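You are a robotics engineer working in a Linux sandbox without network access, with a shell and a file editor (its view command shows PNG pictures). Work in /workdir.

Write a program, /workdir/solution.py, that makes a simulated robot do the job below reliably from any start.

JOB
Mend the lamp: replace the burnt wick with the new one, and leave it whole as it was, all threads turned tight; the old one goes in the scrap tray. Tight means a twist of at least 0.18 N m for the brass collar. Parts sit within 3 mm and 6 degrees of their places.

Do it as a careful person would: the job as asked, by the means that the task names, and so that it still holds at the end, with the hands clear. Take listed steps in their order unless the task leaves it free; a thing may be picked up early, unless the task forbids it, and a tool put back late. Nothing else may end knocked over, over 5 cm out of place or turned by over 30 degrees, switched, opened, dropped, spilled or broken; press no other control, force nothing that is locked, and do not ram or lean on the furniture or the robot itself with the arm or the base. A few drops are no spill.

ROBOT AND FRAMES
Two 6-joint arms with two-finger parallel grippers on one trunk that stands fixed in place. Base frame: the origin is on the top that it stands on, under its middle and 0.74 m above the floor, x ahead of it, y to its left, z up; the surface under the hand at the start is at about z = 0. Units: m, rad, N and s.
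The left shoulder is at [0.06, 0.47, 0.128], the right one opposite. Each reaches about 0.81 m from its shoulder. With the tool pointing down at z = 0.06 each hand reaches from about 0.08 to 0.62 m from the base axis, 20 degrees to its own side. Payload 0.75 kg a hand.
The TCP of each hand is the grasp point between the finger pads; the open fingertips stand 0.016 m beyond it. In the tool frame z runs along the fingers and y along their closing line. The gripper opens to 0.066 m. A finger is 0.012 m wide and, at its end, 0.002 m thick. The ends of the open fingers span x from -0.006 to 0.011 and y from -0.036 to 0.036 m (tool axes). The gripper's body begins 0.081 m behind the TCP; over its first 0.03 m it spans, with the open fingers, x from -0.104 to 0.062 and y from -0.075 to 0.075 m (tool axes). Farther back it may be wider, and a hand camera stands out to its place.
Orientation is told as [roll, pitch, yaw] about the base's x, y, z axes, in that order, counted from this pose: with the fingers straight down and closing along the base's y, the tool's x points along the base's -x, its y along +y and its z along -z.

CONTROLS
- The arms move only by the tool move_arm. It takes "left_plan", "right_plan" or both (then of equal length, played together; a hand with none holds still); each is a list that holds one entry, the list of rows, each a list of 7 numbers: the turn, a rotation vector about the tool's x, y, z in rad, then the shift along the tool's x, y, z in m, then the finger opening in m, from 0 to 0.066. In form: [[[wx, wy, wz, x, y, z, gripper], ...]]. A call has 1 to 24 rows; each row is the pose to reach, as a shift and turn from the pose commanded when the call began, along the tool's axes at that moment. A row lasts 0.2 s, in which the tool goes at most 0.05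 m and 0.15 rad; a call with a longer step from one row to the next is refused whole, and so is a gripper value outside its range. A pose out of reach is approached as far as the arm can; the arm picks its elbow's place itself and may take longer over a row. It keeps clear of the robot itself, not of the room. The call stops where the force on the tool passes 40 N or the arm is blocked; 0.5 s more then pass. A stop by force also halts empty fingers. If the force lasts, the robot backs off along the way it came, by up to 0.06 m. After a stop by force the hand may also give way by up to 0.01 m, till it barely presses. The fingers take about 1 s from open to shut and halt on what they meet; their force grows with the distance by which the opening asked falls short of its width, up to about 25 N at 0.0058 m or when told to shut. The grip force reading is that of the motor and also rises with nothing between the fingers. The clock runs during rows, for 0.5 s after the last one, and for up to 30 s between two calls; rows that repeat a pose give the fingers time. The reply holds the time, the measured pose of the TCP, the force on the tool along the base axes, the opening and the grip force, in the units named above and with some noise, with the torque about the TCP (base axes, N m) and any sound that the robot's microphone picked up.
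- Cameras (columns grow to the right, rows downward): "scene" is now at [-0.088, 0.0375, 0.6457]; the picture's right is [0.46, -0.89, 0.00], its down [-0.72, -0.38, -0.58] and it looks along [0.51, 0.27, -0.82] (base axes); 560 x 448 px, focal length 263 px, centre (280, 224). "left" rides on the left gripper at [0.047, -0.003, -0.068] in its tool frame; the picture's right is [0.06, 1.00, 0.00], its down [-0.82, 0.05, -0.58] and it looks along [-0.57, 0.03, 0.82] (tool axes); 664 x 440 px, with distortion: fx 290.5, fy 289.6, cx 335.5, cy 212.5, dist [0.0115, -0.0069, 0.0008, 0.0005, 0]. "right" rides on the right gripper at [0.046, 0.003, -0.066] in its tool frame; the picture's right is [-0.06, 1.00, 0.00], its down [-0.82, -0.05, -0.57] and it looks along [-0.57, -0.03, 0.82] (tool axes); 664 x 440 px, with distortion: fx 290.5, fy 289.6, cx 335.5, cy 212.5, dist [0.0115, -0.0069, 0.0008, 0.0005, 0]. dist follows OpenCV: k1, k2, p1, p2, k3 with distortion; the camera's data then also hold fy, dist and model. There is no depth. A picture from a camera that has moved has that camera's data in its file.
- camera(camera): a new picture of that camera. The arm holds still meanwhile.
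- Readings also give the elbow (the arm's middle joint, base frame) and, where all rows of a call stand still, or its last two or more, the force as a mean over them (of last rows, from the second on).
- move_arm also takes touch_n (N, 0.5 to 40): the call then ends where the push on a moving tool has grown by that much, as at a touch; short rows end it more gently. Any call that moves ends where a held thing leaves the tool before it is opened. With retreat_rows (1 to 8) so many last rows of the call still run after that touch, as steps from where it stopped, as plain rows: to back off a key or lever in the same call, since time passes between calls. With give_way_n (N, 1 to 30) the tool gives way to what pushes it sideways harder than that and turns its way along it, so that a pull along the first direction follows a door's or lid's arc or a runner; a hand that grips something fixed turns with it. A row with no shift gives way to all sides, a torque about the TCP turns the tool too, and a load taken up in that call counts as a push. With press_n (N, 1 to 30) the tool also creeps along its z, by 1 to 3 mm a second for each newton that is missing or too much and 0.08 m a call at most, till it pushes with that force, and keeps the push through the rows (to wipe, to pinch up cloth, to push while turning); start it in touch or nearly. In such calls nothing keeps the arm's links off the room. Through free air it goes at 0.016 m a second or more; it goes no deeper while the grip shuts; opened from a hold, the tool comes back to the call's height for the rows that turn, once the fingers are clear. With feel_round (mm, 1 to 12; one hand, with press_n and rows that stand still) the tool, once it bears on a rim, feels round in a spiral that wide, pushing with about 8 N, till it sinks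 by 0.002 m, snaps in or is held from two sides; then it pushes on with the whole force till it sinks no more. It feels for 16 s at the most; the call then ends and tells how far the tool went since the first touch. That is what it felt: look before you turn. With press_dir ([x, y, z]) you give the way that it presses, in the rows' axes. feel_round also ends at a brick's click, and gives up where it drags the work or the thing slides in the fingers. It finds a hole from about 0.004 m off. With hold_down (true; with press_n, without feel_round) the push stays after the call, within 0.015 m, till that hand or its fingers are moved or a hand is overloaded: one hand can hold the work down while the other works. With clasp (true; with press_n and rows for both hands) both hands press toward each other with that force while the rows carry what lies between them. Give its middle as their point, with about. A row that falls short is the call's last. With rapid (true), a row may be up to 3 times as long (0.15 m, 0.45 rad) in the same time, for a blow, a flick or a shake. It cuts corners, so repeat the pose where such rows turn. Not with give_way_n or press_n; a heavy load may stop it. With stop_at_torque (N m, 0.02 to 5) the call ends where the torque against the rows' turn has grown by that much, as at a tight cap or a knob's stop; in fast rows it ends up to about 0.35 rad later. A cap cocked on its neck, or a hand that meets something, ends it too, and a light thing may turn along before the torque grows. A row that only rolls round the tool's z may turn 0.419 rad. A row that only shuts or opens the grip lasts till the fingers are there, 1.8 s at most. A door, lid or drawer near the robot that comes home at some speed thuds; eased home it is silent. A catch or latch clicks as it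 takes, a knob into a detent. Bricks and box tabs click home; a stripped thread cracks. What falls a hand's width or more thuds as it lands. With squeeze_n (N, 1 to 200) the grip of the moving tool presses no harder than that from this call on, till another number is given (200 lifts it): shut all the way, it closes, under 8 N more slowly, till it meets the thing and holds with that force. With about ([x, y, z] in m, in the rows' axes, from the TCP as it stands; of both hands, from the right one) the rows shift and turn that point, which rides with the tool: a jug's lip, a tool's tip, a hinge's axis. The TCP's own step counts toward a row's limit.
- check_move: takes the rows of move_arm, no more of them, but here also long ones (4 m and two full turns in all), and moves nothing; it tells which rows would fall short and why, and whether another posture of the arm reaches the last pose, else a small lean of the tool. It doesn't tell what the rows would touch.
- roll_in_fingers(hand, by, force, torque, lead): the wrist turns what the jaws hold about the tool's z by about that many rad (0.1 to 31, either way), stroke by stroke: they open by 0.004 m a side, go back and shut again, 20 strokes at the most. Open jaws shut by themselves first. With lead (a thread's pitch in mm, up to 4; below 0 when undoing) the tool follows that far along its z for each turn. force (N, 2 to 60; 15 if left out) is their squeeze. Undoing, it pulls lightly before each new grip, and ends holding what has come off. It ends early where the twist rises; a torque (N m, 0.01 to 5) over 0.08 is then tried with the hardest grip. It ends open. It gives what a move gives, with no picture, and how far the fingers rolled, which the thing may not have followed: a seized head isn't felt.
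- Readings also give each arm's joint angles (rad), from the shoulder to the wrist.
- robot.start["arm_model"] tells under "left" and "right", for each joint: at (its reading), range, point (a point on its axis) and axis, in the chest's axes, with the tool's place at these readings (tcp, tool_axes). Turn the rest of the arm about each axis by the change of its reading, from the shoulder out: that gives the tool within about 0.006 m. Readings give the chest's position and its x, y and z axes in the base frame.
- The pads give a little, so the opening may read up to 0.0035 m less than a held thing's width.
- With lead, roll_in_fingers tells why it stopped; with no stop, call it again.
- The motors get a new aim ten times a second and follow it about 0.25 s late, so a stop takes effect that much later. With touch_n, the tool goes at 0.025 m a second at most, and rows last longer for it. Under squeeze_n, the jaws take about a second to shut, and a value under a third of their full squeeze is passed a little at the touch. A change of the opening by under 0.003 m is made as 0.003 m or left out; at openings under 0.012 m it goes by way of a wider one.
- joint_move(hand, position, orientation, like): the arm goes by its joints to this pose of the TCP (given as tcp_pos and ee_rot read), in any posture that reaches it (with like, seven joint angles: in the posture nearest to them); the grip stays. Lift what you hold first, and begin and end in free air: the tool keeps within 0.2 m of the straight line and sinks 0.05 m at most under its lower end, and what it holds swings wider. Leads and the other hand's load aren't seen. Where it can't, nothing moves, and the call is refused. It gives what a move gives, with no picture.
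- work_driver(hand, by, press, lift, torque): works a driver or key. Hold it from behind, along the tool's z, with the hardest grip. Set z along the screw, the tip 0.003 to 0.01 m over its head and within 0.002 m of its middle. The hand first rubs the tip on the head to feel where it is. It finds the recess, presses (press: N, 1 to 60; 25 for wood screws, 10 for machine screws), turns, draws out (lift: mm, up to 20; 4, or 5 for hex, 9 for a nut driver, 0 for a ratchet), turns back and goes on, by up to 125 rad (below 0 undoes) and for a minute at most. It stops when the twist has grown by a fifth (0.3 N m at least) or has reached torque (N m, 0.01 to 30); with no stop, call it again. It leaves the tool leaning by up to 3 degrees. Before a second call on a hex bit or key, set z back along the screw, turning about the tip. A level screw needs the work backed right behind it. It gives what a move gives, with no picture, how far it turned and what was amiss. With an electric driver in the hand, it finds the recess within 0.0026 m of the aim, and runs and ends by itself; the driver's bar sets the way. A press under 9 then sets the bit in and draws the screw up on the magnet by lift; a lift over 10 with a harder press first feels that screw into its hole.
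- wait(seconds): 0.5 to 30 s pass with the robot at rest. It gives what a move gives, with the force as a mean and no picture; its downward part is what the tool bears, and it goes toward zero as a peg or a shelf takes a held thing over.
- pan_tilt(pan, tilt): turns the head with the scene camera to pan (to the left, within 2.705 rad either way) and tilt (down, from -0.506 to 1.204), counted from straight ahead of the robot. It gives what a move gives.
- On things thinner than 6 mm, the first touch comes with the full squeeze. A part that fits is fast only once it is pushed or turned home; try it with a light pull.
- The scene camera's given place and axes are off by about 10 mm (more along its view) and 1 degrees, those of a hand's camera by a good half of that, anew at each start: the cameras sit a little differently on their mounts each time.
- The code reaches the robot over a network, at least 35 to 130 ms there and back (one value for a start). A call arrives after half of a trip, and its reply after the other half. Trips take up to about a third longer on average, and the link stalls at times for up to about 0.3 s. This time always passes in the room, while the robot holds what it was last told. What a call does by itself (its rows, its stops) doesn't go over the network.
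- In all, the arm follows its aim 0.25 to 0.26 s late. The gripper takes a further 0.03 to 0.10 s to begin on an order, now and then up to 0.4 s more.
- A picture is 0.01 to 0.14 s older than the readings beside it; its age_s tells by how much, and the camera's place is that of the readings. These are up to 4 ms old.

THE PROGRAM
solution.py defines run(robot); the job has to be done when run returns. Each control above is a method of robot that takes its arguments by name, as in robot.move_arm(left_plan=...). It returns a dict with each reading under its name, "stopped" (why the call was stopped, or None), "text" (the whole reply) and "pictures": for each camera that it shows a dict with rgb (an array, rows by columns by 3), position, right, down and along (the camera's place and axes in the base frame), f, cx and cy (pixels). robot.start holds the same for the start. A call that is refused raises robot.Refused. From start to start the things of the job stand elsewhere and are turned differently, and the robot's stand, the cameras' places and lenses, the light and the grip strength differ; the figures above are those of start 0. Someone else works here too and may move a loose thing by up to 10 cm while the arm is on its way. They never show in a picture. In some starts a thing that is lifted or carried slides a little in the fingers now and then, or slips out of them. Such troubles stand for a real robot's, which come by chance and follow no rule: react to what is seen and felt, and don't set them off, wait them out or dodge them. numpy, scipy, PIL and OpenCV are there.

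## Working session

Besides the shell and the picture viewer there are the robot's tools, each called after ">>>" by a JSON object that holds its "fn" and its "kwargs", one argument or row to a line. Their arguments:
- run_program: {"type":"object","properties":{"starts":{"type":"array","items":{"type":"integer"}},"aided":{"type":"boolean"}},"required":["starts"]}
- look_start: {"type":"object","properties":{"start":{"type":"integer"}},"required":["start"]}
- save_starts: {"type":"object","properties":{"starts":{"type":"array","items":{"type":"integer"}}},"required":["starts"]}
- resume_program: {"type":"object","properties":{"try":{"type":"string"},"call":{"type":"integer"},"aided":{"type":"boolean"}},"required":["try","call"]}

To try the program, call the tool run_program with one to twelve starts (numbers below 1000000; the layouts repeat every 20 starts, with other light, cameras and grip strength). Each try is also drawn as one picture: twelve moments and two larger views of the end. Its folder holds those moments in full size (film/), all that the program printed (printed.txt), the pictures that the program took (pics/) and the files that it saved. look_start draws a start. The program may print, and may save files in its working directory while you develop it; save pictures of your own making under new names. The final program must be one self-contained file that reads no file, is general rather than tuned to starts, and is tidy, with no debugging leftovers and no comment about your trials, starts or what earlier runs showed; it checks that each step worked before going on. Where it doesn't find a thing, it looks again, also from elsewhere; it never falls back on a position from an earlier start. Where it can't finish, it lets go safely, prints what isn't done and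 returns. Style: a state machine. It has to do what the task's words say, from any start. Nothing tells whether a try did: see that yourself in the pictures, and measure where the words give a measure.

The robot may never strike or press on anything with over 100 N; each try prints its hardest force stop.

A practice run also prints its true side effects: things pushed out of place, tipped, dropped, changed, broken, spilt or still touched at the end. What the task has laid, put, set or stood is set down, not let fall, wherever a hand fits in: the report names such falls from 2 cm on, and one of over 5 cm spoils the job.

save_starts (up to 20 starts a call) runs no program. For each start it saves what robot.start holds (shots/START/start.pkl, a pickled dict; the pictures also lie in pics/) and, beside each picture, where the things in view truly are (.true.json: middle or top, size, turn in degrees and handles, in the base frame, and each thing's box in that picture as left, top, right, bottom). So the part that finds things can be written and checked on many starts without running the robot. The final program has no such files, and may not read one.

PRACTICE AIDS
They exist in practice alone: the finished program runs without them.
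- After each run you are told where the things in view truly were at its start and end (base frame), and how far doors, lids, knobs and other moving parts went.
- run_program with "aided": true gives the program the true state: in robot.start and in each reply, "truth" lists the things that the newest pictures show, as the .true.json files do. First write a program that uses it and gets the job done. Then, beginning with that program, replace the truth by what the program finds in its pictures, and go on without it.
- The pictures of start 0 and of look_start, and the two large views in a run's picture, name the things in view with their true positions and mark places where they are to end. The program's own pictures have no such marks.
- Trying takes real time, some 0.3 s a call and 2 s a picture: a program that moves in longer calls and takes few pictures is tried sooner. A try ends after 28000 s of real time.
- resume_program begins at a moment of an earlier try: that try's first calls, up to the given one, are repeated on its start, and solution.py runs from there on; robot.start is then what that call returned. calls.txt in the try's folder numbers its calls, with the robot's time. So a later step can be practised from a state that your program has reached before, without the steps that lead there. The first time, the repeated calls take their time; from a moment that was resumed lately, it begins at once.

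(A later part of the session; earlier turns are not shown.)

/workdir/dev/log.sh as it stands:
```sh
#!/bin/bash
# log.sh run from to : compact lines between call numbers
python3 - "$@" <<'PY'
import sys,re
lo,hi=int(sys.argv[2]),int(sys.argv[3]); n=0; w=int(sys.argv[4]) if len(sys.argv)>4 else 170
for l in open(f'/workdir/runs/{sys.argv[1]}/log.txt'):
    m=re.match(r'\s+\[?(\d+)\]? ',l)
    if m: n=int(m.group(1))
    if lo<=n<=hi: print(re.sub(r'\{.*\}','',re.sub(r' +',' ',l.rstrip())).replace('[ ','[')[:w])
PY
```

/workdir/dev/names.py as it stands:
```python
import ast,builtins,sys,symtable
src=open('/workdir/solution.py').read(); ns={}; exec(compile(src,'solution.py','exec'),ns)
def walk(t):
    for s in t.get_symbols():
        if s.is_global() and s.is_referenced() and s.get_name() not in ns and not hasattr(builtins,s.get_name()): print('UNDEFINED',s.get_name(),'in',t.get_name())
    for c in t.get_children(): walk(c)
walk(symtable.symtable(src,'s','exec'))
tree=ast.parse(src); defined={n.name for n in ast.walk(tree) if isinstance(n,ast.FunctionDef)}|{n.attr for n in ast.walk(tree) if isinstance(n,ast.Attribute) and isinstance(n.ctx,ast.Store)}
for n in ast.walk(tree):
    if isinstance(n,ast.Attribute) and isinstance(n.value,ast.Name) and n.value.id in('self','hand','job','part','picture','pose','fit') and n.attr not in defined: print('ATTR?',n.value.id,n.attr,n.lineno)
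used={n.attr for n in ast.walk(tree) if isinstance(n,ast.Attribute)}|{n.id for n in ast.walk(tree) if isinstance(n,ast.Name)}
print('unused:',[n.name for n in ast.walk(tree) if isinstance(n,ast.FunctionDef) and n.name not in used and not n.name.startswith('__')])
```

>>> {"fn": "run_program", "kwargs": {
  "starts": [13,17,19,10,5,7,20,21,22,23],
  "aided": true
}}

```text
start 13: the program ran to its end; ended at 440 s after 352 calls; force stops 0; side effects: none; picture: runs/027_start13/film.png
truly, at the start (base frame, m): new wick middle [0.226, -0.041, 0.034], turned -169.0 degrees; flame cone middle [0.295, 0.15, 0.124], turned -90.0 degrees; glass chimney middle [0.295, 0.15, 0.174], turned -90.0 degrees; brass collar middle [0.295, 0.15, 0.105], turned -90.0 degrees; burnt wick middle [0.295, 0.15, 0.106], turned -90.0 degrees; lamp scrap top [0.255, 0.46, 0.004], turned -90.0 degrees; oil lamp base middle [0.295, 0.15, 0.05], turned -90.0 degrees; scrap tray middle [0.255, 0.46, 0.011], turned -90.0 degrees; leaflet middle [0.555, 0.176, 0.133], turned -84.0 degrees; wick holder middle [0.235, -0.15, 0.017], turned -90.0 degrees
truly, at the end (base frame, m): flame cone middle [0.293, 0.155, 0.124], turned -96.0 degrees; glass chimney middle [0.294, 0.155, 0.174], turned -90.0 degrees; brass collar middle [0.294, 0.154, 0.105], turned 81.0 degrees; burnt wick middle [0.252, 0.459, 0.038], turned -42.0 degrees; lamp scrap top [0.255, 0.46, 0.004], turned -90.0 degrees; scrap tray middle [0.255, 0.46, 0.011], turned -90.0 degrees; oil lamp base middle [0.294, 0.154, 0.05], turned -97.0 degrees; wick holder middle [0.235, -0.15, 0.017], turned -90.0 degrees
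The lamp is whole again with its new wick, and the burnt one is in the scrap tray.

start 17: the program ran to its end; ended at 571 s after 438 calls; force stops 1, the hardest at 40 N; side effects: none; picture: runs/027_start17/film.png
truly, at the start (base frame, m): new wick middle [0.092, -0.024, 0.034], turned 27.0 degrees; flame cone middle [0.295, 0.15, 0.124], turned -90.0 degrees; glass chimney middle [0.295, 0.15, 0.174], turned -90.0 degrees; brass collar middle [0.295, 0.15, 0.105], turned -90.0 degrees; burnt wick middle [0.295, 0.15, 0.106], turned -90.0 degrees; lamp scrap top [0.255, 0.46, 0.004], turned -90.0 degrees; oil lamp base middle [0.295, 0.15, 0.05], turned -90.0 degrees; scrap tray middle [0.255, 0.46, 0.011], turned -90.0 degrees; leaflet middle [0.563, 0.211, 0.133], turned -96.0 degrees; wick holder middle [0.235, -0.15, 0.017], turned -90.0 degrees
truly, at the end (base frame, m): flame cone middle [0.293, 0.154, 0.124], turned -91.0 degrees; glass chimney middle [0.294, 0.153, 0.174], turned -91.0 degrees; brass collar middle [0.293, 0.154, 0.105], turned 13.0 degrees; burnt wick middle [0.255, 0.463, 0.038], turned -42.0 degrees; lamp scrap top [0.255, 0.46, 0.004], turned -90.0 degrees; scrap tray middle [0.255, 0.46, 0.011], turned -90.0 degrees; oil lamp base middle [0.293, 0.154, 0.05], turned -89.0 degrees; wick holder middle [0.235, -0.15, 0.017], turned -90.0 degrees; leaflet middle [0.563, 0.211, 0.133], turned -96.0 degrees
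TROUBLE 245 the brass collar slipped out of the fingers
TROUBLE 259 the left arm stopped: stopped in row 4 (left hand): the force on the tool passed its limit at 40 N (the readings are from after the stop); the commanded pose is now the measured one
TROUBLE 260 the brass collar slipped out of the fingers
The lamp is whole again with its new wick, and the burnt one is in the scrap tray.

start 19: the program ran to its end; ended at 552 s after 413 calls; force stops 0; side effects: none; picture: runs/027_start19/film.png
truly, at the start (base frame, m): new wick middle [0.315, -0.063, 0.034], turned 20.0 degrees; flame cone middle [0.295, 0.05, 0.124], turned -90.0 degrees; glass chimney middle [0.295, 0.05, 0.174], turned -90.0 degrees; brass collar middle [0.295, 0.05, 0.105], turned -90.0 degrees; burnt wick middle [0.295, 0.05, 0.106], turned -90.0 degrees; lamp scrap top [0.255, 0.36, 0.004], turned -90.0 degrees; oil lamp base middle [0.295, 0.05, 0.05], turned -90.0 degrees; wick holder middle [0.235, -0.25, 0.017], turned -90.0 degrees; scrap tray middle [0.255, 0.36, 0.011], turned -90.0 degrees; leaflet middle [0.518, 0.172, 0.133], turned -83.0 degrees
truly, at the end (base frame, m): flame cone middle [0.293, 0.056, 0.124], turned -90.0 degrees; glass chimney middle [0.293, 0.056, 0.174], turned -95.0 degrees; brass collar middle [0.294, 0.055, 0.105], turned -103.0 degrees; burnt wick middle [0.254, 0.358, 0.038], turned 177.0 degrees; lamp scrap top [0.255, 0.36, 0.004], turned -90.0 degrees; scrap tray middle [0.255, 0.36, 0.011], turned -90.0 degrees; wick holder middle [0.235, -0.25, 0.017], turned -90.0 degrees; leaflet middle [0.518, 0.172, 0.133], turned -83.0 degrees; oil lamp base middle [0.294, 0.055, 0.05], turned 150.0 degrees
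TROUBLE 103 the brass collar slipped out of the fingers
The lamp is whole again with its new wick, and the burnt one is in the scrap tray.

start 10: the program ran to its end; ended at 525 s after 414 calls; force stops 0; side effects: none; picture: runs/027_start10/film.png
truly, at the start (base frame, m): new wick middle [0.263, -0.082, 0.034], turned -28.0 degrees; flame cone middle [0.295, 0.1, 0.124], turned -90.0 degrees; glass chimney middle [0.295, 0.1, 0.174], turned -90.0 degrees; brass collar middle [0.295, 0.1, 0.105], turned -90.0 degrees; burnt wick middle [0.295, 0.1, 0.106], turned -90.0 degrees; lamp scrap top [0.255, 0.41, 0.004], turned -90.0 degrees; scrap tray middle [0.255, 0.41, 0.011], turned -90.0 degrees; oil lamp base middle [0.295, 0.1, 0.05], turned -90.0 degrees; leaflet middle [0.583, 0.224, 0.133], turned -97.0 degrees; wick holder middle [0.235, -0.2, 0.017], turned -90.0 degrees
truly, at the end (base frame, m): flame cone middle [0.293, 0.106, 0.124], turned -100.0 degrees; glass chimney middle [0.292, 0.105, 0.174], turned -90.0 degrees; brass collar middle [0.293, 0.105, 0.105], turned -4.0 degrees; burnt wick middle [0.255, 0.412, 0.038], turned -53.0 degrees; lamp scrap top [0.255, 0.41, 0.004], turned -90.0 degrees; scrap tray middle [0.255, 0.41, 0.011], turned -90.0 degrees; wick holder middle [0.235, -0.2, 0.017], turned -90.0 degrees; oil lamp base middle [0.293, 0.105, 0.05], turned -89.0 degrees; leaflet middle [0.583, 0.224, 0.133], turned -97.0 degrees
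TROUBLE 40 the flame cone slipped out of the fingers
The lamp is whole again with its new wick, and the burnt one is in the scrap tray.

start 5: the program ran to its end; ended at 507 s after 409 calls; force stops 0; side effects: none; picture: runs/027_start5/film.png
truly, at the start (base frame, m): new wick middle [0.14, -0.133, 0.034], turned -9.0 degrees; flame cone middle [0.295, 0.1, 0.124], turned -90.0 degrees; glass chimney middle [0.295, 0.1, 0.174], turned -90.0 degrees; brass collar middle [0.295, 0.1, 0.105], turned -90.0 degrees; burnt wick middle [0.295, 0.1, 0.106], turned -90.0 degrees; lamp scrap top [0.255, 0.41, 0.004], turned -90.0 degrees; scrap tray middle [0.255, 0.41, 0.011], turned -90.0 degrees; oil lamp base middle [0.295, 0.1, 0.05], turned -90.0 degrees; leaflet middle [0.517, 0.161, 0.133], turned -98.0 degrees; wick holder middle [0.235, -0.2, 0.017], turned -90.0 degrees
truly, at the end (base frame, m): flame cone middle [0.29, 0.108, 0.124], turned -88.0 degrees; glass chimney middle [0.29, 0.108, 0.174], turned -94.0 degrees; brass collar middle [0.291, 0.108, 0.105], turned 1.0 degrees; burnt wick middle [0.252, 0.411, 0.038], turned -47.0 degrees; lamp scrap top [0.255, 0.41, 0.004], turned -90.0 degrees; scrap tray middle [0.255, 0.41, 0.011], turned -90.0 degrees; wick holder middle [0.235, -0.2, 0.017], turned -90.0 degrees; oil lamp base middle [0.291, 0.108, 0.05], turned -92.0 degrees; leaflet middle [0.517, 0.161, 0.133], turned -98.0 degrees
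The lamp is whole again with its new wick, and the burnt one is in the scrap tray.

start 7: the program ran to its end; ended at 509 s after 388 calls; force stops 0; side effects: none; picture: runs/027_start7/film.png
truly, at the start (base frame, m): new wick middle [0.263, 0.016, 0.034], turned -14.0 degrees; flame cone middle [0.295, 0.15, 0.124], turned -90.0 degrees; glass chimney middle [0.295, 0.15, 0.174], turned -90.0 degrees; brass collar middle [0.295, 0.15, 0.105], turned -90.0 degrees; burnt wick middle [0.295, 0.15, 0.106], turned -90.0 degrees; lamp scrap top [0.255, 0.46, 0.004], turned -90.0 degrees; oil lamp base middle [0.295, 0.15, 0.05], turned -90.0 degrees; scrap tray middle [0.255, 0.46, 0.011], turned -90.0 degrees; leaflet middle [0.598, 0.167, 0.133], turned -91.0 degrees; wick holder middle [0.235, -0.15, 0.017], turned -90.0 degrees
truly, at the end (base frame, m): flame cone middle [0.293, 0.152, 0.124], turned -120.0 degrees; glass chimney middle [0.293, 0.152, 0.174], turned -90.0 degrees; brass collar middle [0.293, 0.152, 0.105], turned -17.0 degrees; burnt wick middle [0.254, 0.459, 0.038], turned -39.0 degrees; lamp scrap top [0.255, 0.46, 0.004], turned -90.0 degrees; scrap tray middle [0.255, 0.46, 0.011], turned -90.0 degrees; oil lamp base middle [0.293, 0.152, 0.05], turned -89.0 degrees; wick holder middle [0.235, -0.15, 0.017], turned -90.0 degrees
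TROUBLE 203 the brass collar is not between the fingers
TROUBLE 310 the flame cone slipped out of the fingers
The lamp is whole again with its new wick, and the burnt one is in the scrap tray.

start 20: the program ran to its end; ended at 435 s after 351 calls; force stops 0; side effects: none; picture: runs/027_start20/film.png
truly, at the start (base frame, m): new wick middle [0.294, 0.007, 0.034], turned -172.0 degrees; flame cone middle [0.295, 0.15, 0.124], turned -90.0 degrees; glass chimney middle [0.295, 0.15, 0.174], turned -90.0 degrees; brass collar middle [0.295, 0.15, 0.105], turned -90.0 degrees; burnt wick middle [0.295, 0.15, 0.106], turned -90.0 degrees; lamp scrap top [0.255, 0.46, 0.004], turned -90.0 degrees; scrap tray middle [0.255, 0.46, 0.011], turned -90.0 degrees; oil lamp base middle [0.295, 0.15, 0.05], turned -90.0 degrees; leaflet middle [0.513, 0.164, 0.133], turned -97.0 degrees; wick holder middle [0.235, -0.15, 0.017], turned -90.0 degrees
truly, at the end (base frame, m): flame cone middle [0.294, 0.152, 0.124], turned -91.0 degrees; glass chimney middle [0.295, 0.152, 0.174], turned -90.0 degrees; brass collar middle [0.294, 0.152, 0.105], turned 7.0 degrees; burnt wick middle [0.255, 0.46, 0.038], turned -38.0 degrees; lamp scrap top [0.255, 0.46, 0.004], turned -90.0 degrees; scrap tray middle [0.255, 0.46, 0.011], turned -90.0 degrees; oil lamp base middle [0.294, 0.152, 0.05], turned -90.0 degrees; leaflet middle [0.513, 0.164, 0.133], turned -97.0 degrees; wick holder middle [0.235, -0.15, 0.017], turned -90.0 degrees
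The lamp is whole again with its new wick, and the burnt one is in the scrap tray.

start 21: the program crashed; ended at 0 s after 1 calls; force stops 0; side effects: none; picture: runs/027_start21/film.png
truly, at the start (base frame, m): new wick middle [0.178, -0.118, 0.034], turned -92.0 degrees; flame cone middle [0.295, 0.05, 0.124], turned -90.0 degrees; glass chimney middle [0.295, 0.05, 0.174], turned -90.0 degrees; brass collar middle [0.295, 0.05, 0.105], turned -90.0 degrees; burnt wick middle [0.295, 0.05, 0.106], turned -90.0 degrees; lamp scrap top [0.255, 0.36, 0.004], turned -90.0 degrees; oil lamp base middle [0.295, 0.05, 0.05], turned -90.0 degrees; leaflet middle [0.56, 0.157, 0.133], turned -104.0 degrees; scrap tray middle [0.255, 0.36, 0.011], turned -90.0 degrees; wick holder middle [0.235, -0.25, 0.017], turned -90.0 degrees
truly, at the end (base frame, m): new wick middle [0.178, -0.118, 0.034], turned -92.0 degrees; flame cone middle [0.295, 0.05, 0.124], turned -90.0 degrees; glass chimney middle [0.295, 0.05, 0.174], turned -90.0 degrees; brass collar middle [0.295, 0.05, 0.105], turned -90.0 degrees; burnt wick middle [0.295, 0.05, 0.106], turned -90.0 degrees; lamp scrap top [0.255, 0.36, 0.004], turned -90.0 degrees; oil lamp base middle [0.295, 0.05, 0.05], turned -90.0 degrees; leaflet middle [0.56, 0.157, 0.133], turned -104.0 degrees; scrap tray middle [0.255, 0.36, 0.011], turned -90.0 degrees; wick holder middle [0.235, -0.25, 0.017], turned -90.0 degrees
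Traceback (most recent call last):
  File "solution.py", line 1676, in send
    try: return _send(h,commands,**o)
                ~~~~~^^^^^^^^^^^^^^^^
  File "solution.py", line 726, in send
    self.take(self.robot.move_arm(**{self.side + "_plan": [rows]}, **options))
              ~~~~~~~~~~~~~~~~~~~^^^^^^^^^^^^^^^^^^^^^^^^^^^^^^^^^^^^^^^^^^^^
  File "solution.py", line 1660, in call
    s.n+=1; r=getattr(s._r,name)(**kw); t=r.get('time',getattr(s,'_t',0) if '_t' in s.__dict__ else 0); s.dt=t-s.__dict__.get('_t',0); s._t=t
              ~~~~~~~~~~~~~~~~~~^^^^^^
Refused: 0.0661 is not a number from 0 to 0.066

During handling of the above exception, another exception occurred:

Traceback (most recent call last):
  File "solution.py", line 1735, in run
    state=state()
  File "solution.py", line 1426, in survey
    hand.move(hand.upright([*RESTS[hand.side][:2], hand.pose.p[2]]))
    ~~~~~~~~~^^^^^^^^^^^^^^^^^^^^^^^^^^^^^^^^^^^^^^^^^^^^^^^^^^^^^^^
  File "solution.py", line 694, in move
    self.follow(commands, **options)
    ~~~~~~~~~~~^^^^^^^^^^^^^^^^^^^^^
  File "solution.py", line 719, in follow
    if not self.send(poses[first:first + 24], **options):
           ~~~~~~~~~^^^^^^^^^^^^^^^^^^^^^^^^^^^^^^^^^^^^
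  File "solution.py", line 1679, in send
    print(f"  {h.robot.n} {h.side[0]} {'.'.join(who)} n={len(commands)} p={h.pose.p*1000} ax={np.degrees(h.pose.axis[:2])} s={h.spin:.2f} gap={h.gap*1000:.1f} b={h.bearing:.1f} tz={h.torque[2]:.2f} {(h.reply['stopped'] or '')[:60]} {o or ''}",('| '+h.robot.changes) if h.robot.changes else '')
                                                                                                                                                                                                                                                    ~~~~^~~~~~~~~~~~~~~~
TypeError: can only concatenate str (not "function") to str

start 22: the program ran to its end; ended at 437 s after 347 calls; force stops 0; side effects: none; picture: runs/027_start22/film.png
truly, at the start (base frame, m): new wick middle [0.208, 0.009, 0.034], turned 133.0 degrees; flame cone middle [0.295, 0.15, 0.124], turned -90.0 degrees; glass chimney middle [0.295, 0.15, 0.174], turned -90.0 degrees; brass collar middle [0.295, 0.15, 0.105], turned -90.0 degrees; burnt wick middle [0.295, 0.15, 0.106], turned -90.0 degrees; lamp scrap top [0.255, 0.46, 0.004], turned -90.0 degrees; scrap tray middle [0.255, 0.46, 0.011], turned -90.0 degrees; oil lamp base middle [0.295, 0.15, 0.05], turned -90.0 degrees
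truly, at the end (base frame, m): flame cone middle [0.293, 0.153, 0.124], turned -91.0 degrees; glass chimney middle [0.293, 0.153, 0.174], turned -90.0 degrees; brass collar middle [0.294, 0.152, 0.105], turned -3.0 degrees; burnt wick middle [0.253, 0.46, 0.038], turned -41.0 degrees; lamp scrap top [0.255, 0.46, 0.004], turned -90.0 degrees; scrap tray middle [0.255, 0.46, 0.011], turned -90.0 degrees; oil lamp base middle [0.294, 0.152, 0.05], turned -89.0 degrees
The lamp is whole again with its new wick, and the burnt one is in the scrap tray.

start 23: the program ran to its end; ended at 473 s after 372 calls; force stops 0; side effects: none; picture: runs/027_start23/film.png
truly, at the start (base frame, m): new wick middle [0.325, -0.057, 0.034], turned -55.0 degrees; flame cone middle [0.295, 0.15, 0.124], turned -90.0 degrees; glass chimney middle [0.295, 0.15, 0.174], turned -90.0 degrees; brass collar middle [0.295, 0.15, 0.105], turned -90.0 degrees; lamp scrap top [0.255, 0.46, 0.004], turned -90.0 degrees; leaflet middle [0.504, 0.262, 0.133], turned -94.0 degrees; scrap tray middle [0.255, 0.46, 0.011], turned -90.0 degrees; oil lamp base middle [0.295, 0.15, 0.05], turned -90.0 degrees; wick holder middle [0.235, -0.15, 0.017], turned -90.0 degrees
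truly, at the end (base frame, m): flame cone middle [0.292, 0.154, 0.124], turned -90.0 degrees; glass chimney middle [0.293, 0.154, 0.174], turned -91.0 degrees; brass collar middle [0.293, 0.154, 0.105], turned 18.0 degrees; burnt wick middle [0.254, 0.459, 0.038], turned -40.0 degrees; lamp scrap top [0.255, 0.46, 0.004], turned -90.0 degrees; scrap tray middle [0.255, 0.46, 0.011], turned -90.0 degrees; leaflet middle [0.504, 0.262, 0.133], turned -94.0 degrees; oil lamp base middle [0.293, 0.154, 0.05], turned -89.0 degrees; wick holder middle [0.235, -0.15, 0.017], turned -90.0 degrees
The lamp is whole again with its new wick, and the burnt one is in the scrap tray.
```

```bash
cd /workdir && dev/sum.sh 027 2>/dev/null; dev/log.sh 027_start17 236 275 210
```

```text
== 027_start10
survey0 lift_off1 park13 lift_off28 park37 [TROUBLE 40 the flame cone slipped out of the fingers] retreat40 seek40 lift_off42 park50 unscrew65 park123 lift_off137 scrap149 pick_up166 pass_on181 pick_up196 fit208 pick_up236 fit248 tighten277 pick_up334 fit344 pick_up372 fit381 finish411
   slide 38 set_down.travel CONE 32 -> 44 tilt 1
== 027_start13
survey0 lift_off1 park12 lift_off27 park36 unscrew51 park105 lift_off119 scrap128 pick_up148 fit162 pick_up191 fit202 tighten227 pick_up280 fit290 pick_up313 fit322 finish349
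== 027_start17
survey0 lift_off1 park14 lift_off29 park40 unscrew54 park112 lift_off125 scrap136 pick_up155 pass_on170 pick_up187 fit201 pick_up229 fit244 [TROUBLE 245 the brass collar slipped out of the fingers] retreat245 seek245 pick_up251 [TROUBLE 259 the left arm stopped: stopped in row 4 (left hand): the force on the tool passed its limit at 40 N (the readings are from after the stop); the commanded pose is now the measured one] retreat259 [TROUBLE 260 the brass collar slipped out of the fingers] retreat260 seek260 pick_up265 fit273 tighten301 pick_up354 fit364 pick_up390 fit399 finish435
   slide 259 pick_up COL 20 -> 45 tilt 0
== 027_start19
survey0 lift_off3 park18 lift_off30 park40 unscrew55 [TROUBLE 103 the brass collar slipped out of the fingers] retreat103 seek103 unscrew107 park128 lift_off142 scrap155 pick_up172 pass_on185 pick_up201 fit212 pick_up237 fit246 tighten278 pick_up330 fit341 pick_up371 fit380 finish410
== 027_start20
survey0 lift_off1 park12 lift_off26 park35 unscrew50 park102 lift_off118 scrap130 pick_up148 fit164 pick_up192 fit201 tighten227 pick_up276 fit288 pick_up316 fit325 finish348
== 027_start21
survey0
== 027_start22
survey0 lift_off1 park12 lift_off27 park36 unscrew51 park103 lift_off118 scrap127 pick_up146 fit158 pick_up186 fit195 tighten222 pick_up273 fit283 pick_up310 fit321 finish344
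== 027_start23
survey0 lift_off1 park12 lift_off26 park35 unscrew49 park98 lift_off112 scrap122 pick_up138 pass_on154 pick_up171 fit182 pick_up210 fit219 tighten245 pick_up303 fit315 pick_up339 fit348 finish369
== 027_start5
survey0 lift_off1 park14 lift_off29 park44 unscrew59 park114 lift_off128 scrap138 pick_up156 pass_on169 pick_up185 fit196 pick_up228 fit239 tighten275 pick_up326 fit338 pick_up367 fit380 finish406
== 027_start7
survey0 lift_off1 park12 lift_off26 park35 unscrew51 park108 lift_off122 scrap132 pick_up150 fit167 pick_up197 [TROUBLE 203 the brass collar is not between the fingers] retreat203 seek204 pick_up209 fit218 tighten246 pick_up300 [TROUBLE 310 the flame cone slipped out of the fingers] retreat310 seek311 pick_up316 fit325 pick_up355 fit364 finish385
   slide 168 fit.travel NEW 52 -> 60 tilt 0
 236 l reach_for.travel n=3 p=[65.0 254.4 66.0] ax=[0.0 -0.1] s=0.01 gap=66.1 b=-2.4 tz=0.05
 237 l reach_for.travel n=1 p=[66.5 254.4 59.8] ax=[0.1 -0.4] s=0.00 gap=66.1 b=-0.6 tz=0.03
 [238] COLLAR m=0.74 s=0.74 n=504 at=[66.8 254.2 0.6] d=[0.3 -0.4 -0.1] tilt=[-0.2 -0.1]
 239 l reach_for.settle n=1 p=[67.1 254.3 51.0] ax=[0.1 0.0] s=-0.00 gap=66.1 b=-1.5 tz=0.03
 240 l grasp.reach_for n=4 p=[66.6 254.8 20.6] ax=[0.1 0.0] s=0.00 gap=66.1 b=-0.5 tz=0.00
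 [241] COLLAR m=0.80 s=0.80 n=697 at=[66.3 254.2 1.0] d=[-0.3 -0.1 0.5] tilt=[0.1 -0.0]
 242 l shut.relax n=1 p=[66.8 255.6 20.1] ax=[0.1 0.2] s=-0.00 gap=66.1 b=-4.0 tz=0.05
 243 l grasp.shut n=1 p=[66.9 255.4 20.2] ax=[0.0 0.2] s=-0.01 gap=55.3 b=-4.4 tz=-0.05 
 244 l pick_up n=4 p=[67.3 255.2 43.9] ax=[0.1 0.2] s=-0.00 gap=55.3 b=-10.7 tz=-0.01 | COL(61, 253) z24 y-152 t0
STATE fit call 244
 245 l fit.travel n=8 p=[68.8 254.6 127.0] ax=[0.3 0.2] s=-0.01 gap=0.0 b=-1.7 tz=0.00 stopped in row 5 (left hand): the held thing left the tool; | COL(81, 241) z0 y-163 t0
TROUBLE 245 the brass collar slipped out of the fingers
STATE retreat call 245
STATE seek call 245
 246 l recognise.travel n=6 p=[67.4 269.1 271.1] ax=[-0.0 -0.3] s=-0.01 gap=66.1 b=-1.3 tz=0.00
 247 l recognise.travel n=1 p=[67.7 269.9 270.8] ax=[0.0 0.0] s=-0.01 gap=66.1 b=-3.2 tz=-0.01
 [248] COLLAR_ m=0.76 s=0.76 n=200 at=[90.0 241.8 -3.6] d=[-0.0 -0.2 -0.9] tilt=[1.3 1.1]
 [248] COLLAR_ m=0.68 s=0.68 n=129 at=[89.6 241.6 35.5] d=[-0.2 0.0 0.7] tilt=[2.0 2.2]
 [248] COLLAR_ m=0.52 s=0.52 n=201 at=[104.4 232.7 10.2] d=[-0.0 -1.0 -2.5] tilt=[-44.0 28.9]
 [248] COLLAR_ m=0.56 s=0.56 n=97 at=[88.5 259.4 24.0] d=[0.5 -0.3 -2.7] tilt=[6.2 -56.2]
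 249 l recognise.travel n=6 p=[89.0 257.0 121.8] ax=[0.0 -0.2] s=-0.01 gap=66.1 b=-0.6 tz=0.00
 250 l recognise.travel n=1 p=[88.9 257.0 119.5] ax=[-0.0 0.1] s=-0.01 gap=66.1 b=-2.0 tz=0.04
 [251] COLLAR_ m=0.80 s=0.80 n=368 at=[88.3 243.0 -0.3] d=[-0.0 -0.0 -0.0] tilt=[0.3 -0.6]
 [251] COLLAR_ m=0.43 s=0.43 n=396 at=[81.7 229.1 15.1] d=[0.4 -0.5 -0.7] tilt=[22.4 48.5]
 [251] COLLAR_ m=0.49 s=0.58 n=219 at=[87.6 244.7 39.4] d=[0.6 4.4 8.8] tilt=[3.0 -3.3]
 [251] COLLAR_ m=0.41 s=0.41 n=205 at=[86.3 259.5 25.3] d=[-0.1 -0.3 -0.5] tilt=[7.3 -56.4]
STATE pick_up call 251
 252 l reach_for.travel n=3 p=[88.2 242.0 76.9] ax=[-0.1 -0.0] s=-0.00 gap=66.1 b=-0.7 tz=-0.05
 [253] COLLAR m=0.75 s=0.76 n=449 at=[88.2 242.9 0.2] d=[-0.3 0.2 0.5] tilt=[0.1 -0.2]
 254 l reach_for.settle n=2 p=[88.0 242.5 49.5] ax=[-0.1 0.1] s=-0.01 gap=66.1 b=-0.5 tz=0.01
 255 l grasp.reach_for n=4 p=[88.0 242.8 20.9] ax=[-0.1 -0.1] s=-0.00 gap=66.1 b=-0.7 tz=0.02
 [256] COLLAR m=0.78 s=0.78 n=697 at=[87.9 242.7 0.8] d=[-0.3 -0.1 0.6] tilt=[0.1 -0.1]
 257 l shut.relax n=1 p=[87.1 242.8 20.5] ax=[0.1 -0.1] s=0.01 gap=66.1 b=-4.8 tz=0.03
 258 l grasp.shut n=1 p=[87.0 242.6 20.5] ax=[0.2 -0.1] s=0.01 gap=54.2 b=-3.6 tz=0.01  | COL(80, 241) z0 y-162 t0
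 TEXT 259 ['stops so far: 1, the hardest at 40 N']
 259 l pick_up n=4 p=[87.2 242.1 45.0] ax=[0.3 -0.5] s=0.01 gap=55.3 b=-3.7 tz=0.06 stopped in row 4 (left hand): the force on the tool passed i | COL(81, 243) z0 y-159 t0
TROUBLE 259 the left arm stopped: stopped in row 4 (left hand): the force on the tool passed its limit at 40 N (the readings are from after the stop); the commanded pose is now the measured one
STATE retreat call 259
 TEXT 260 ['stops so far: 1, the hardest at 40 N']
 260 l retreat.back_off n=3 p=[87.0 240.7 70.1] ax=[0.3 -1.0] s=0.01 gap=0.0 b=-9.7 tz=0.00
TROUBLE 260 the brass collar slipped out of the fingers
STATE retreat call 260
STATE seek call 260
 TEXT 261 ['stops so far: 1, the hardest at 40 N']
 261 l recognise.travel n=6 p=[86.0 255.7 271.5] ax=[-0.0 -0.5] s=-0.01 gap=66.1 b=-3.9 tz=0.02
 TEXT 262 ['stops so far: 1, the hardest at 40 N']
 262 l recognise.travel n=1 p=[84.8 256.2 271.1] ax=[0.1 0.1] s=-0.00 gap=66.1 b=-1.5 tz=-0.01
 [263] COLLAR_ m=0.74 s=0.75 n=217 at=[89.2 242.6 -3.4] d=[0.0 -0.7 -0.4] tilt=[2.0 5.8]
 [263] COLLAR_ m=0.70 s=0.71 n=124 at=[89.5 244.8 38.7] d=[-0.2 0.9 3.5] tilt=[-0.0 -0.7]
 [263] COLLAR_ m=0.44 s=0.45 n=194 at=[79.9 236.2 10.7] d=[0.5 -1.2 -4.5] tilt=[39.3 35.3]
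 [263] COLLAR_ m=0.45 s=0.48 n=200 at=[93.9 230.9 12.6] d=[1.4 -3.7 -2.5] tilt=[-13.9 50.6]
 TEXT 264 ['stops so far: 1, the hardest at 40 N']
 264 l recognise.travel n=8 p=[87.5 258.8 120.6] ax=[0.1 0.2] s=0.00 gap=66.1 b=-0.4 tz=0.01
 [265] COLLAR_ m=0.80 s=0.80 n=368 at=[88.9 245.0 -0.3] d=[-0.0 0.0 -0.0] tilt=[0.3 -0.6]
 [265] COLLAR_ m=0.51 s=0.53 n=207 at=[88.7 244.8 34.3] d=[0.5 2.7 3.8] tilt=[0.3 0.1]
 [265] COLLAR_ m=0.42 s=0.43 n=207 at=[87.1 261.6 26.2] d=[0.4 0.0 -0.9] tilt=[5.2 -56.5]
 [265] COLLAR_ m=0.39 s=0.40 n=377 at=[101.8 237.4 15.2] d=[0.5 -1.1 -2.4] tilt=[-44.0 29.0]
STATE pick_up call 265
 TEXT 266 ['stops so far: 1, the hardest at 40 N']
 266 l reach_for.travel n=3 p=[88.6 244.4 76.7] ax=[-0.1 -0.3] s=-0.01 gap=66.1 b=0.7 tz=-0.02
 [267] COLLAR m=0.74 s=0.74 n=448 at=[88.2 244.8 0.2] d=[-0.7 0.0 0.5] tilt=[0.0 -0.3]
 TEXT 268 ['stops so far: 1, the hardest at 40 N']
 268 l reach_for.settle n=2 p=[88.4 244.6 49.8] ax=[-0.2 0.0] s=-0.01 gap=66.1 b=-0.1 tz=-0.01
 TEXT 269 ['stops so far: 1, the hardest at 40 N']
 269 l grasp.reach_for n=4 p=[88.0 244.7 20.2] ax=[0.0 0.3] s=0.00 gap=66.1 b=-1.1 tz=-0.01
 [270] COLLAR m=0.77 s=0.77 n=701 at=[87.8 244.4 1.0] d=[-0.4 -0.2 0.8] tilt=[0.1 0.0]
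 TEXT 271 ['stops so far: 1, the hardest at 40 N']
 271 l shut.relax n=1 p=[88.4 245.3 19.7] ax=[0.2 0.4] s=0.01 gap=66.1 b=-3.2 tz=0.03
 TEXT 272 ['stops so far: 1, the hardest at 40 N']
 272 l grasp.shut n=1 p=[88.3 245.3 19.8] ax=[0.1 0.3] s=0.00 gap=53.6 b=-4.5 tz=0.06  | COL(82, 243) z0 y-159 t0
 TEXT 273 ['stops so far: 1, the hardest at 40 N']
 273 l pick_up n=4 p=[88.2 246.8 43.9] ax=[0.2 0.3] s=0.01 gap=53.6 b=-11.0 tz=-0.04 | COL(82, 245) z25 y-159 t0
STATE fit call 273
 TEXT 274 ['stops so far: 1, the hardest at 40 N']
 274 l fit.travel n=8 p=[88.0 246.8 200.2] ax=[0.4 0.4] s=0.00 gap=53.6 b=-9.3 tz=0.00 | COL(80, 245) z181 y-159 t0
 TRUE COL(80, 245) z182 y-159 t0
 [275] kept s=0.74 at=[88.3 246.6 181.2] d=[0.1 0.2 -0.1] tilt=[-0.2 -0.1]
 [275] COLLAR m=0.73 s=0.74 n=677 at=[88.3 246.6 181.2] d=[0.1 0.2 -0.1] tilt=[-0.1 -0.1]
 TEXT 276 ['stops so far: 1, the hardest at 40 N']
```

```bash
cd /workdir && grep -n -o "^ *[0-9]* [lr] [a-z_.]*\|BASE([0-9, -]*) z[0-9-]* y[0-9-]* t[0-9]*" runs/027_start19/log.txt | grep -B1 BASE | grep -v "^--" | paste - - | head -40; dev/log.sh 027_start19 95 125 200
```

```text
2:  1 r survey	2:BASE(295, 50) z0 y-90 t0
97:  76 l unscrew.roll	97:BASE(296, 52) z0 y-88 t0
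109:  85 l unscrew.roll	109:BASE(296, 53) z0 y-88 t0
133:  103 l unscrew.draw_out	133:BASE(295, 52) z0 y-88 t0
163:  123 l unscrew.roll	163:BASE(293, 56) z0 y150 t0
411:  285 l tighten.roll	411:BASE(294, 56) z0 y150 t0
444:  314 l tighten.roll	444:BASE(294, 55) z0 y150 t0
 95 l wind_up.roll n=13 p=[285.2 41.0 116.7] ax=[0.1 -0.1] s=-2.59 gap=66.0 b=-3.1 tz=0.02
 [96] BASE m=0.75 s=0.75 n=221 at=[284.5 41.6 0.9] d=[-0.9 -0.7 -0.1] tilt=[-0.1 0.1]
 [96] COLLAR m=0.65 s=0.65 n=586 at=[284.4 41.5 96.9] d=[0.1 -0.2 0.1] tilt=[-0.0 -0.0]
 97 l shut.relax n=1 p=[285.3 40.7 116.8] ax=[0.1 -0.1] s=-2.59 gap=66.0 b=-3.1 tz=0.03
 98 l wind_up.shut n=1 p=[286.4 40.6 117.1] ax=[0.2 -0.4] s=-2.59 gap=53.8 b=-2.5 tz=-0.01 
 99 l unscrew.roll n=21 p=[285.9 40.3 118.1] ax=[0.2 -0.4] s=2.59 gap=53.6 b=-0.7 tz=-0.01 | COL(296, 53) z97 y16 t1
 [100] BASE m=0.79 s=0.79 n=231 at=[285.3 42.3 1.1] d=[1.0 0.5 0.2] tilt=[0.1 0.1]
 [100] COLLAR m=0.65 s=0.65 n=542 at=[285.9 42.3 98.5] d=[0.4 -0.1 1.4] tilt=[-0.2 0.8]
 101 l unscrew n=3 p=[285.9 39.8 121.6] ax=[0.2 -0.4] s=2.59 gap=53.6 b=-9.0 tz=0.00 | COL(296, 53) z100 y16 t1
 [102] BASE m=0.79 s=0.79 n=228 at=[285.3 42.2 1.1] d=[-0.2 -0.1 0.0] tilt=[0.1 0.1]
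 [102] COLLAR m=0.62 s=0.64 n=556 at=[285.9 41.8 102.0] d=[0.5 -0.5 3.5] tilt=[-0.2 0.8]
 103 l unscrew.draw_out n=7 p=[287.1 39.1 175.6] ax=[0.3 -0.3] s=2.60 gap=0.0 b=-3.1 tz=-0.01 stopped in row 7 (left hand): the held thing left the tool; | COL(295, 52) z97 y4 t0 | OLD(295, 51) z72 y-
TROUBLE 103 the brass collar slipped out of the fingers
STATE retreat call 103
STATE seek call 103
 104 l seek.travel n=24 p=[286.1 42.9 183.6] ax=[0.4 -0.7] s=0.29 gap=66.0 b=-4.8 tz=0.03
 105 l seek.travel n=3 p=[285.9 41.6 183.1] ax=[0.6 -1.0] s=0.00 gap=66.0 b=-3.4 tz=0.07
 106 l seek.travel n=1 p=[285.2 43.0 176.4] ax=[-0.2 0.1] s=-0.00 gap=66.0 b=-2.2 tz=-0.03
 [107] BASE m=0.78 s=0.78 n=207 at=[284.7 39.8 0.7] d=[-0.8 -2.5 -0.5] tilt=[0.2 -0.2]
 [107] COLLAR m=0.67 s=0.72 n=404 at=[284.8 39.6 98.2] d=[-0.2 0.0 6.5] tilt=[0.3 -0.0]
STATE unscrew call 107
 108 l reach_for.travel n=2 p=[285.7 39.8 197.3] ax=[0.0 -0.1] s=-0.01 gap=66.0 b=-1.8 tz=-0.07
 [109] BASE m=0.79 s=0.79 n=185 at=[285.2 39.6 0.6] d=[-0.5 0.5 -0.4] tilt=[0.1 -0.2]
 [109] COLLAR m=0.66 s=0.66 n=373 at=[285.2 39.3 98.1] d=[-0.1 -0.1 0.0] tilt=[0.3 -0.0]
 110 l reach_for.settle n=2 p=[284.6 39.1 167.7] ax=[-0.0 -0.1] s=0.00 gap=66.0 b=-1.6 tz=0.00
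 111 l unscrew.reach_for n=7 p=[286.4 37.8 121.5] ax=[-0.1 -0.3] s=-0.01 gap=66.0 b=-0.8 tz=0.01
 [112] BASE m=0.75 s=0.75 n=222 at=[286.2 38.6 1.3] d=[0.7 -0.4 0.6] tilt=[0.2 -0.2]
 [112] COLLAR m=0.68 s=0.68 n=605 at=[286.5 38.4 98.6] d=[0.0 0.0 -0.2] tilt=[0.1 0.0]
 113 l reach_for.settle n=1 p=[286.1 39.2 118.6] ax=[0.0 -0.0] s=0.00 gap=66.0 b=-2.3 tz=0.02
 [114] BASE m=0.73 s=0.73 n=220 at=[285.7 39.5 1.2] d=[-0.2 0.1 0.2] tilt=[0.1 -0.2]
 [114] COLLAR m=0.68 s=0.68 n=609 at=[285.8 39.3 98.5] d=[-0.0 0.1 -0.1] tilt=[0.1 -0.1]
 115 l wind_up.roll n=7 p=[286.3 40.3 116.6] ax=[0.1 0.2] s=-2.59 gap=66.0 b=-5.0 tz=0.00
 [116] BASE m=0.75 s=0.75 n=221 at=[284.8 40.3 1.1] d=[-1.0 0.9 -0.1] tilt=[-0.2 0.1]
 [116] COLLAR m=0.64 s=0.64 n=592 at=[284.6 40.3 98.3] d=[0.1 -0.2 -0.1] tilt=[0.1 0.0]
 117 l wind_up.settle n=1 p=[284.6 41.2 116.3] ax=[-0.3 0.4] s=-2.60 gap=66.0 b=-2.4 tz=0.00
 118 l wind_up.settle n=1 p=[283.9 40.3 116.4] ax=[-0.2 0.1] s=-2.61 gap=66.0 b=-7.4 tz=0.00
 119 l wind_up.settle n=1 p=[284.7 40.7 117.0] ax=[0.1 0.2] s=-2.60 gap=66.0 b=-8.8 tz=-0.03
 [120] BASE m=0.76 s=0.76 n=219 at=[284.6 40.2 1.0] d=[0.1 -0.2 -0.1] tilt=[-0.1 0.1]
 [120] COLLAR m=0.64 s=0.64 n=604 at=[284.6 40.2 98.1] d=[0.1 -0.2 -0.0] tilt=[0.0 0.1]
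 121 l shut.relax n=1 p=[285.0 40.3 117.9] ax=[0.2 0.2] s=-2.60 gap=66.0 b=-2.2 tz=0.01
 122 l wind_up.shut n=1 p=[285.0 40.1 117.9] ax=[0.2 0.0] s=-2.60 gap=55.2 b=-2.8 tz=0.03 
 123 l unscrew.roll n=21 p=[283.1 41.4 114.7] ax=[-0.2 0.6] s=2.59 gap=51.6 b=-3.1 tz=0.00 | COL(293, 56) z99 y-80 t0 | OLD(293, 56) z72 y147 t0 | BASE(293, 56) z0 y150 t0
 TRUE COL(293, 56) z99 y-79 t0
 [124] BASE m=0.79 s=0.79 n=229 at=[283.3 44.5 1.2] d=[-1.2 4.0 0.2] tilt=[0.2 0.1]
 [124] COLLAR m=0.57 s=0.58 n=511 at=[283.4 44.9 100.6] d=[-0.2 0.3 2.3] tilt=[-0.3 -0.1]
 125 l unscrew n=3 p=[283.2 41.5 118.4] ax=[-0.2 0.7] s=2.60 gap=51.6 b=-6.9 tz=-0.04 | COL(293, 56) z103 y-79 t0
```

```bash
cd /workdir && dev/log.sh 027_start7 197 210 200; dev/log.sh 027_start7 305 318 200;  dev/log.sh 027_start10 34 43 200
```

```text
 [197] BASE m=0.82 s=0.82 n=201 at=[293.9 153.5 0.7] d=[-0.6 -0.2 0.5] tilt=[-0.0 0.2]
 [197] NEW_WICK m=0.72 s=0.72 n=134 at=[294.7 153.1 72.1] d=[0.8 -0.7 -0.7] tilt=[-0.3 -0.3]
STATE pick_up call 197
 198 l reach_for.travel n=6 p=[140.7 91.4 171.3] ax=[0.2 0.1] s=0.00 gap=66.0 b=-2.2 tz=-0.02
 199 l reach_for.travel n=5 p=[140.3 94.7 75.9] ax=[-0.2 0.0] s=-0.00 gap=66.0 b=-0.5 tz=-0.07 | COL(134, 93) z0 y-154 t0
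 TRUE COL(128, 94) z0 y-155 t0
 [200] COLLAR m=0.75 s=0.75 n=439 at=[139.1 94.6 -0.8] d=[-1.7 1.9 -0.6] tilt=[-0.0 -0.4]
 201 l reach_for.settle n=2 p=[138.7 93.2 49.6] ax=[-0.2 0.0] s=-0.00 gap=66.0 b=-0.7 tz=0.04 | COL(64, 110) z0 y-157 t0
 202 l grasp.reach_for n=4 p=[139.0 94.0 19.1] ax=[-0.2 0.1] s=-0.00 gap=66.0 b=-0.6 tz=0.02
 [203] COLLAR m=0.05 s=0.05 n=683 at=[138.8 94.0 -1.0] d=[-0.2 0.0 -0.3] tilt=[-0.6 -0.4]
 [203] COLLAR m=0.74 s=0.75 n=240 at=[65.3 112.8 -0.1] d=[-1.3 -0.5 -0.7] tilt=[0.1 -0.5]
 [203] COLLAR m=0.21 s=0.21 n=127 at=[199.5 -33.3 0.2] d=[-0.3 -0.1 0.1] tilt=[1.2 -0.7]
TROUBLE 203 the brass collar is not between the fingers
STATE retreat call 203
 204 l retreat.back_off n=5 p=[138.6 92.6 65.6] ax=[0.1 -0.1] s=0.00 gap=66.0 b=-7.5 tz=-0.02
STATE seek call 204
 205 l recognise.travel n=6 p=[64.3 127.1 269.7] ax=[0.3 -0.1] s=-0.00 gap=66.0 b=-7.7 tz=0.02
 206 l recognise.travel n=1 p=[65.0 128.2 270.4] ax=[-0.1 0.2] s=0.00 gap=66.0 b=-2.5 tz=0.01
 [207] COLLAR_ m=0.72 s=0.73 n=216 at=[63.3 108.8 -4.8] d=[-0.0 -1.0 -0.8] tilt=[2.3 6.5]
 [207] COLLAR_ m=0.66 s=0.66 n=112 at=[64.4 110.9 26.2] d=[0.5 0.2 -0.9] tilt=[-0.3 -3.0]
 [207] COLLAR_ m=0.46 s=0.46 n=188 at=[57.2 100.7 16.6] d=[-0.4 -0.1 -0.9] tilt=[27.8 47.6]
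 [207] COLLAR_ m=0.52 s=0.53 n=106 at=[62.6 128.8 28.8] d=[0.4 -0.9 1.1] tilt=[3.6 -56.2]
 208 l recognise.travel n=8 p=[63.3 125.0 120.1] ax=[0.1 0.1] s=0.00 gap=66.0 b=-0.2 tz=0.02
 [209] COLLAR_ m=0.78 s=0.78 n=367 at=[64.7 111.9 -1.7] d=[-0.0 -0.0 -0.0] tilt=[-0.2 -1.1]
 [209] COLLAR_ m=0.60 s=0.63 n=216 at=[62.7 113.8 37.6] d=[-0.7 1.4 3.9] tilt=[6.1 -5.1]
 [209] COLLAR_ m=0.42 s=0.42 n=198 at=[63.6 128.5 24.7] d=[0.5 -0.0 -0.7] tilt=[2.9 -56.8]
 [209] COLLAR_ m=0.36 s=0.39 n=380 at=[63.0 95.3 13.2] d=[0.2 -3.4 -5.1] tilt=[6.0 54.3]
STATE pick_up call 209
 210 l reach_for.travel n=11 p=[64.8 109.9 80.7] ax=[-0.3 -0.3] s=0.79 gap=66.0 b=-1.2 tz=-0.01
 305 l reach_for.settle n=2 p=[120.1 187.3 54.8] ax=[-0.1 0.0] s=-0.00 gap=49.8 b=-0.8 tz=0.08
 306 l grasp.reach_for n=4 p=[119.9 186.9 29.5] ax=[0.1 -0.1] s=0.00 gap=49.8 b=0.1 tz=0.04
 [307] CONE m=0.70 s=0.70 n=236 at=[119.8 189.5 -0.9] d=[0.2 -0.1 1.0] tilt=[-0.4 -0.0]
 308 l shut.relax n=1 p=[119.6 187.7 29.2] ax=[0.2 -0.1] s=0.01 gap=49.8 b=-4.7 tz=-0.03
 309 l grasp.shut n=1 p=[119.3 187.6 29.3] ax=[0.2 -0.1] s=0.01 gap=33.0 b=-3.7 tz=-0.07 
 310 l pick_up n=4 p=[119.5 187.4 56.0] ax=[0.1 -0.2] s=0.01 gap=0.0 b=-2.2 tz=-0.04 stopped in row 4 (left hand): the held thing left the tool; | CONE(121, 196) z0 y-144 t0
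TROUBLE 310 the flame cone slipped out of the fingers
STATE retreat call 310
 311 l retreat.back_off n=2 p=[119.9 185.5 69.6] ax=[0.3 -0.5] s=0.01 gap=0.0 b=-9.4 tz=0.03
STATE seek call 311
 312 l recognise.travel n=6 p=[116.5 203.7 268.4] ax=[0.1 -0.5] s=0.00 gap=65.5 b=-8.3 tz=0.00
 313 l recognise.travel n=1 p=[116.0 201.4 270.2] ax=[-0.1 0.2] s=-0.01 gap=65.5 b=-2.4 tz=0.02
 [314] CONE_ m=0.69 s=0.69 n=62 at=[119.2 195.4 -2.7] d=[-0.0 -0.2 -0.7] tilt=[0.9 -0.2]
 [314] CONE_ m=0.52 s=0.52 n=51 at=[121.4 207.8 17.7] d=[0.4 -0.9 -3.3] tilt=[-4.2 -46.8]
 [314] CONE_ m=0.55 s=0.61 n=36 at=[119.0 197.8 33.3] d=[0.1 -0.4 -1.2] tilt=[0.3 3.5]
 [314] CONE_ m=0.44 s=0.44 n=60 at=[116.8 188.8 26.3] d=[-0.1 0.1 -0.2] tilt=[13.5 45.5]
 315 l recognise.travel n=8 p=[115.8 211.3 121.8] ax=[0.0 0.4] s=0.00 gap=65.5 b=-1.2 tz=0.00
 [316] CONE_ m=0.74 s=0.74 n=118 at=[121.0 195.1 -1.8] d=[0.0 -0.0 -0.1] tilt=[0.2 -0.4]
 [316] CONE_ m=0.49 s=0.49 n=76 at=[117.7 210.8 28.7] d=[0.0 0.0 0.2] tilt=[10.4 -46.9]
 [316] CONE_ m=0.58 s=0.61 n=63 at=[120.8 195.9 24.7] d=[1.6 -3.3 -7.7] tilt=[-0.0 -0.4]
 [316] CONE_ m=0.38 s=0.38 n=108 at=[103.4 199.7 13.7] d=[0.2 -0.1 -0.7] tilt=[52.9 -21.8]
STATE pick_up call 316
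 317 l reach_for.travel n=3 p=[121.9 192.0 84.1] ax=[0.1 -0.3] s=-0.01 gap=65.5 b=-0.8 tz=-0.03
 318 l reach_for.travel n=1 p=[121.5 192.8 83.3] ax=[0.0 0.1] s=-0.01 gap=65.5 b=-2.4 tz=0.03
 [34] BASE m=0.75 s=0.75 n=104 at=[288.3 105.6 0.3] d=[0.1 -0.6 -0.4] tilt=[0.2 -0.0]
 [34] CONE m=0.81 s=0.82 n=255 at=[289.2 104.3 106.6] d=[0.5 -1.3 0.1] tilt=[0.4 -0.4]
 35 l shut.relax n=1 p=[291.6 102.1 138.9] ax=[0.2 -0.1] s=-0.01 gap=50.0 b=-4.4 tz=0.02
 36 l grasp.shut n=1 p=[291.7 102.0 139.1] ax=[0.2 -0.1] s=-0.01 gap=34.3 b=-2.5 tz=0.02  | CONE(296, 100) z107 y-90 t0
 37 l lift_off.draw_out n=7 p=[292.0 102.0 187.2] ax=[0.2 -0.1] s=-0.01 gap=34.3 b=-8.1 tz=-0.04 | CONE(296, 100) z155 y-90 t0
STATE park call 37
 38 l set_down.travel n=2 p=[292.2 102.2 216.5] ax=[0.2 -0.1] s=-0.01 gap=35.0 b=-6.9 tz=0.03 | CONE(296, 100) z173 y-91 t1
 TRUE CONE(295, 100) z107 y-93 t1
 [39] kept s=0.13 at=[290.9 104.4 184.0] d=[0.0 -0.0 0.0] tilt=[-0.1 0.0]
 [39] CONE m=0.15 s=0.15 n=255 at=[290.8 104.8 184.1] d=[-0.1 0.4 0.1] tilt=[0.3 -0.7]
 [39] CONE m=0.13 s=0.17 n=223 at=[287.9 109.1 168.9] d=[-3.0 4.7 -4.1] tilt=[2.3 -3.6]
 [39] CONE m=0.15 s=0.20 n=216 at=[288.9 109.0 163.8] d=[-1.9 4.5 1.8] tilt=[3.6 -6.4]
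 [39] CONE m=0.18 s=0.27 n=154 at=[290.7 106.8 146.8] d=[-0.1 2.4 -4.2] tilt=[-4.3 6.2]
 40 l set_down.travel n=7 p=[289.5 103.0 220.1] ax=[0.4 -0.6] s=-0.01 gap=0.0 b=-1.0 tz=0.00 stopped in row 1 (left hand): the held thing left the tool; | CONE(294, 100) z107 y-94 t0
TROUBLE 40 the flame cone slipped out of the fingers
STATE retreat call 40
STATE seek call 40
 41 l seek.travel n=3 p=[291.5 103.3 182.4] ax=[0.6 -0.8] s=-0.00 gap=66.0 b=-1.4 tz=-0.03
 [42] BASE m=0.76 s=0.76 n=126 at=[289.0 105.6 0.3] d=[-0.1 0.3 -0.0] tilt=[-0.2 0.1]
 [42] CONE m=0.88 s=0.89 n=171 at=[288.9 104.9 106.6] d=[0.1 -1.0 -0.7] tilt=[0.1 -0.4]
STATE lift_off call 42
 43 l reach_for.travel n=1 p=[288.3 104.4 192.2] ax=[-0.3 -0.1] s=-0.01 gap=66.0 b=-1.8 tz=0.01
```

```bash
cd /workdir && awk 'length>120 {print FILENAME": "FNR": "length}' src/*.py; grep -n "BRIGHT\|BRIGHT" src/*.py; python3 dev/names.py 2>&1 | tail -20
```

```text
src/e_job.py: 272: 122
src/e_job.py: 348: 122
src/a_vision.py:67:NONE, ANY, DARK, RED, YELLOW, BRIGHT = range(6)
UNDEFINED k in top
UNDEFINED v in top
UNDEFINED p in top
UNDEFINED self in top
UNDEFINED part in top
unused: ['persistent_id', 'reducer_override', 'persistent_load']
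```

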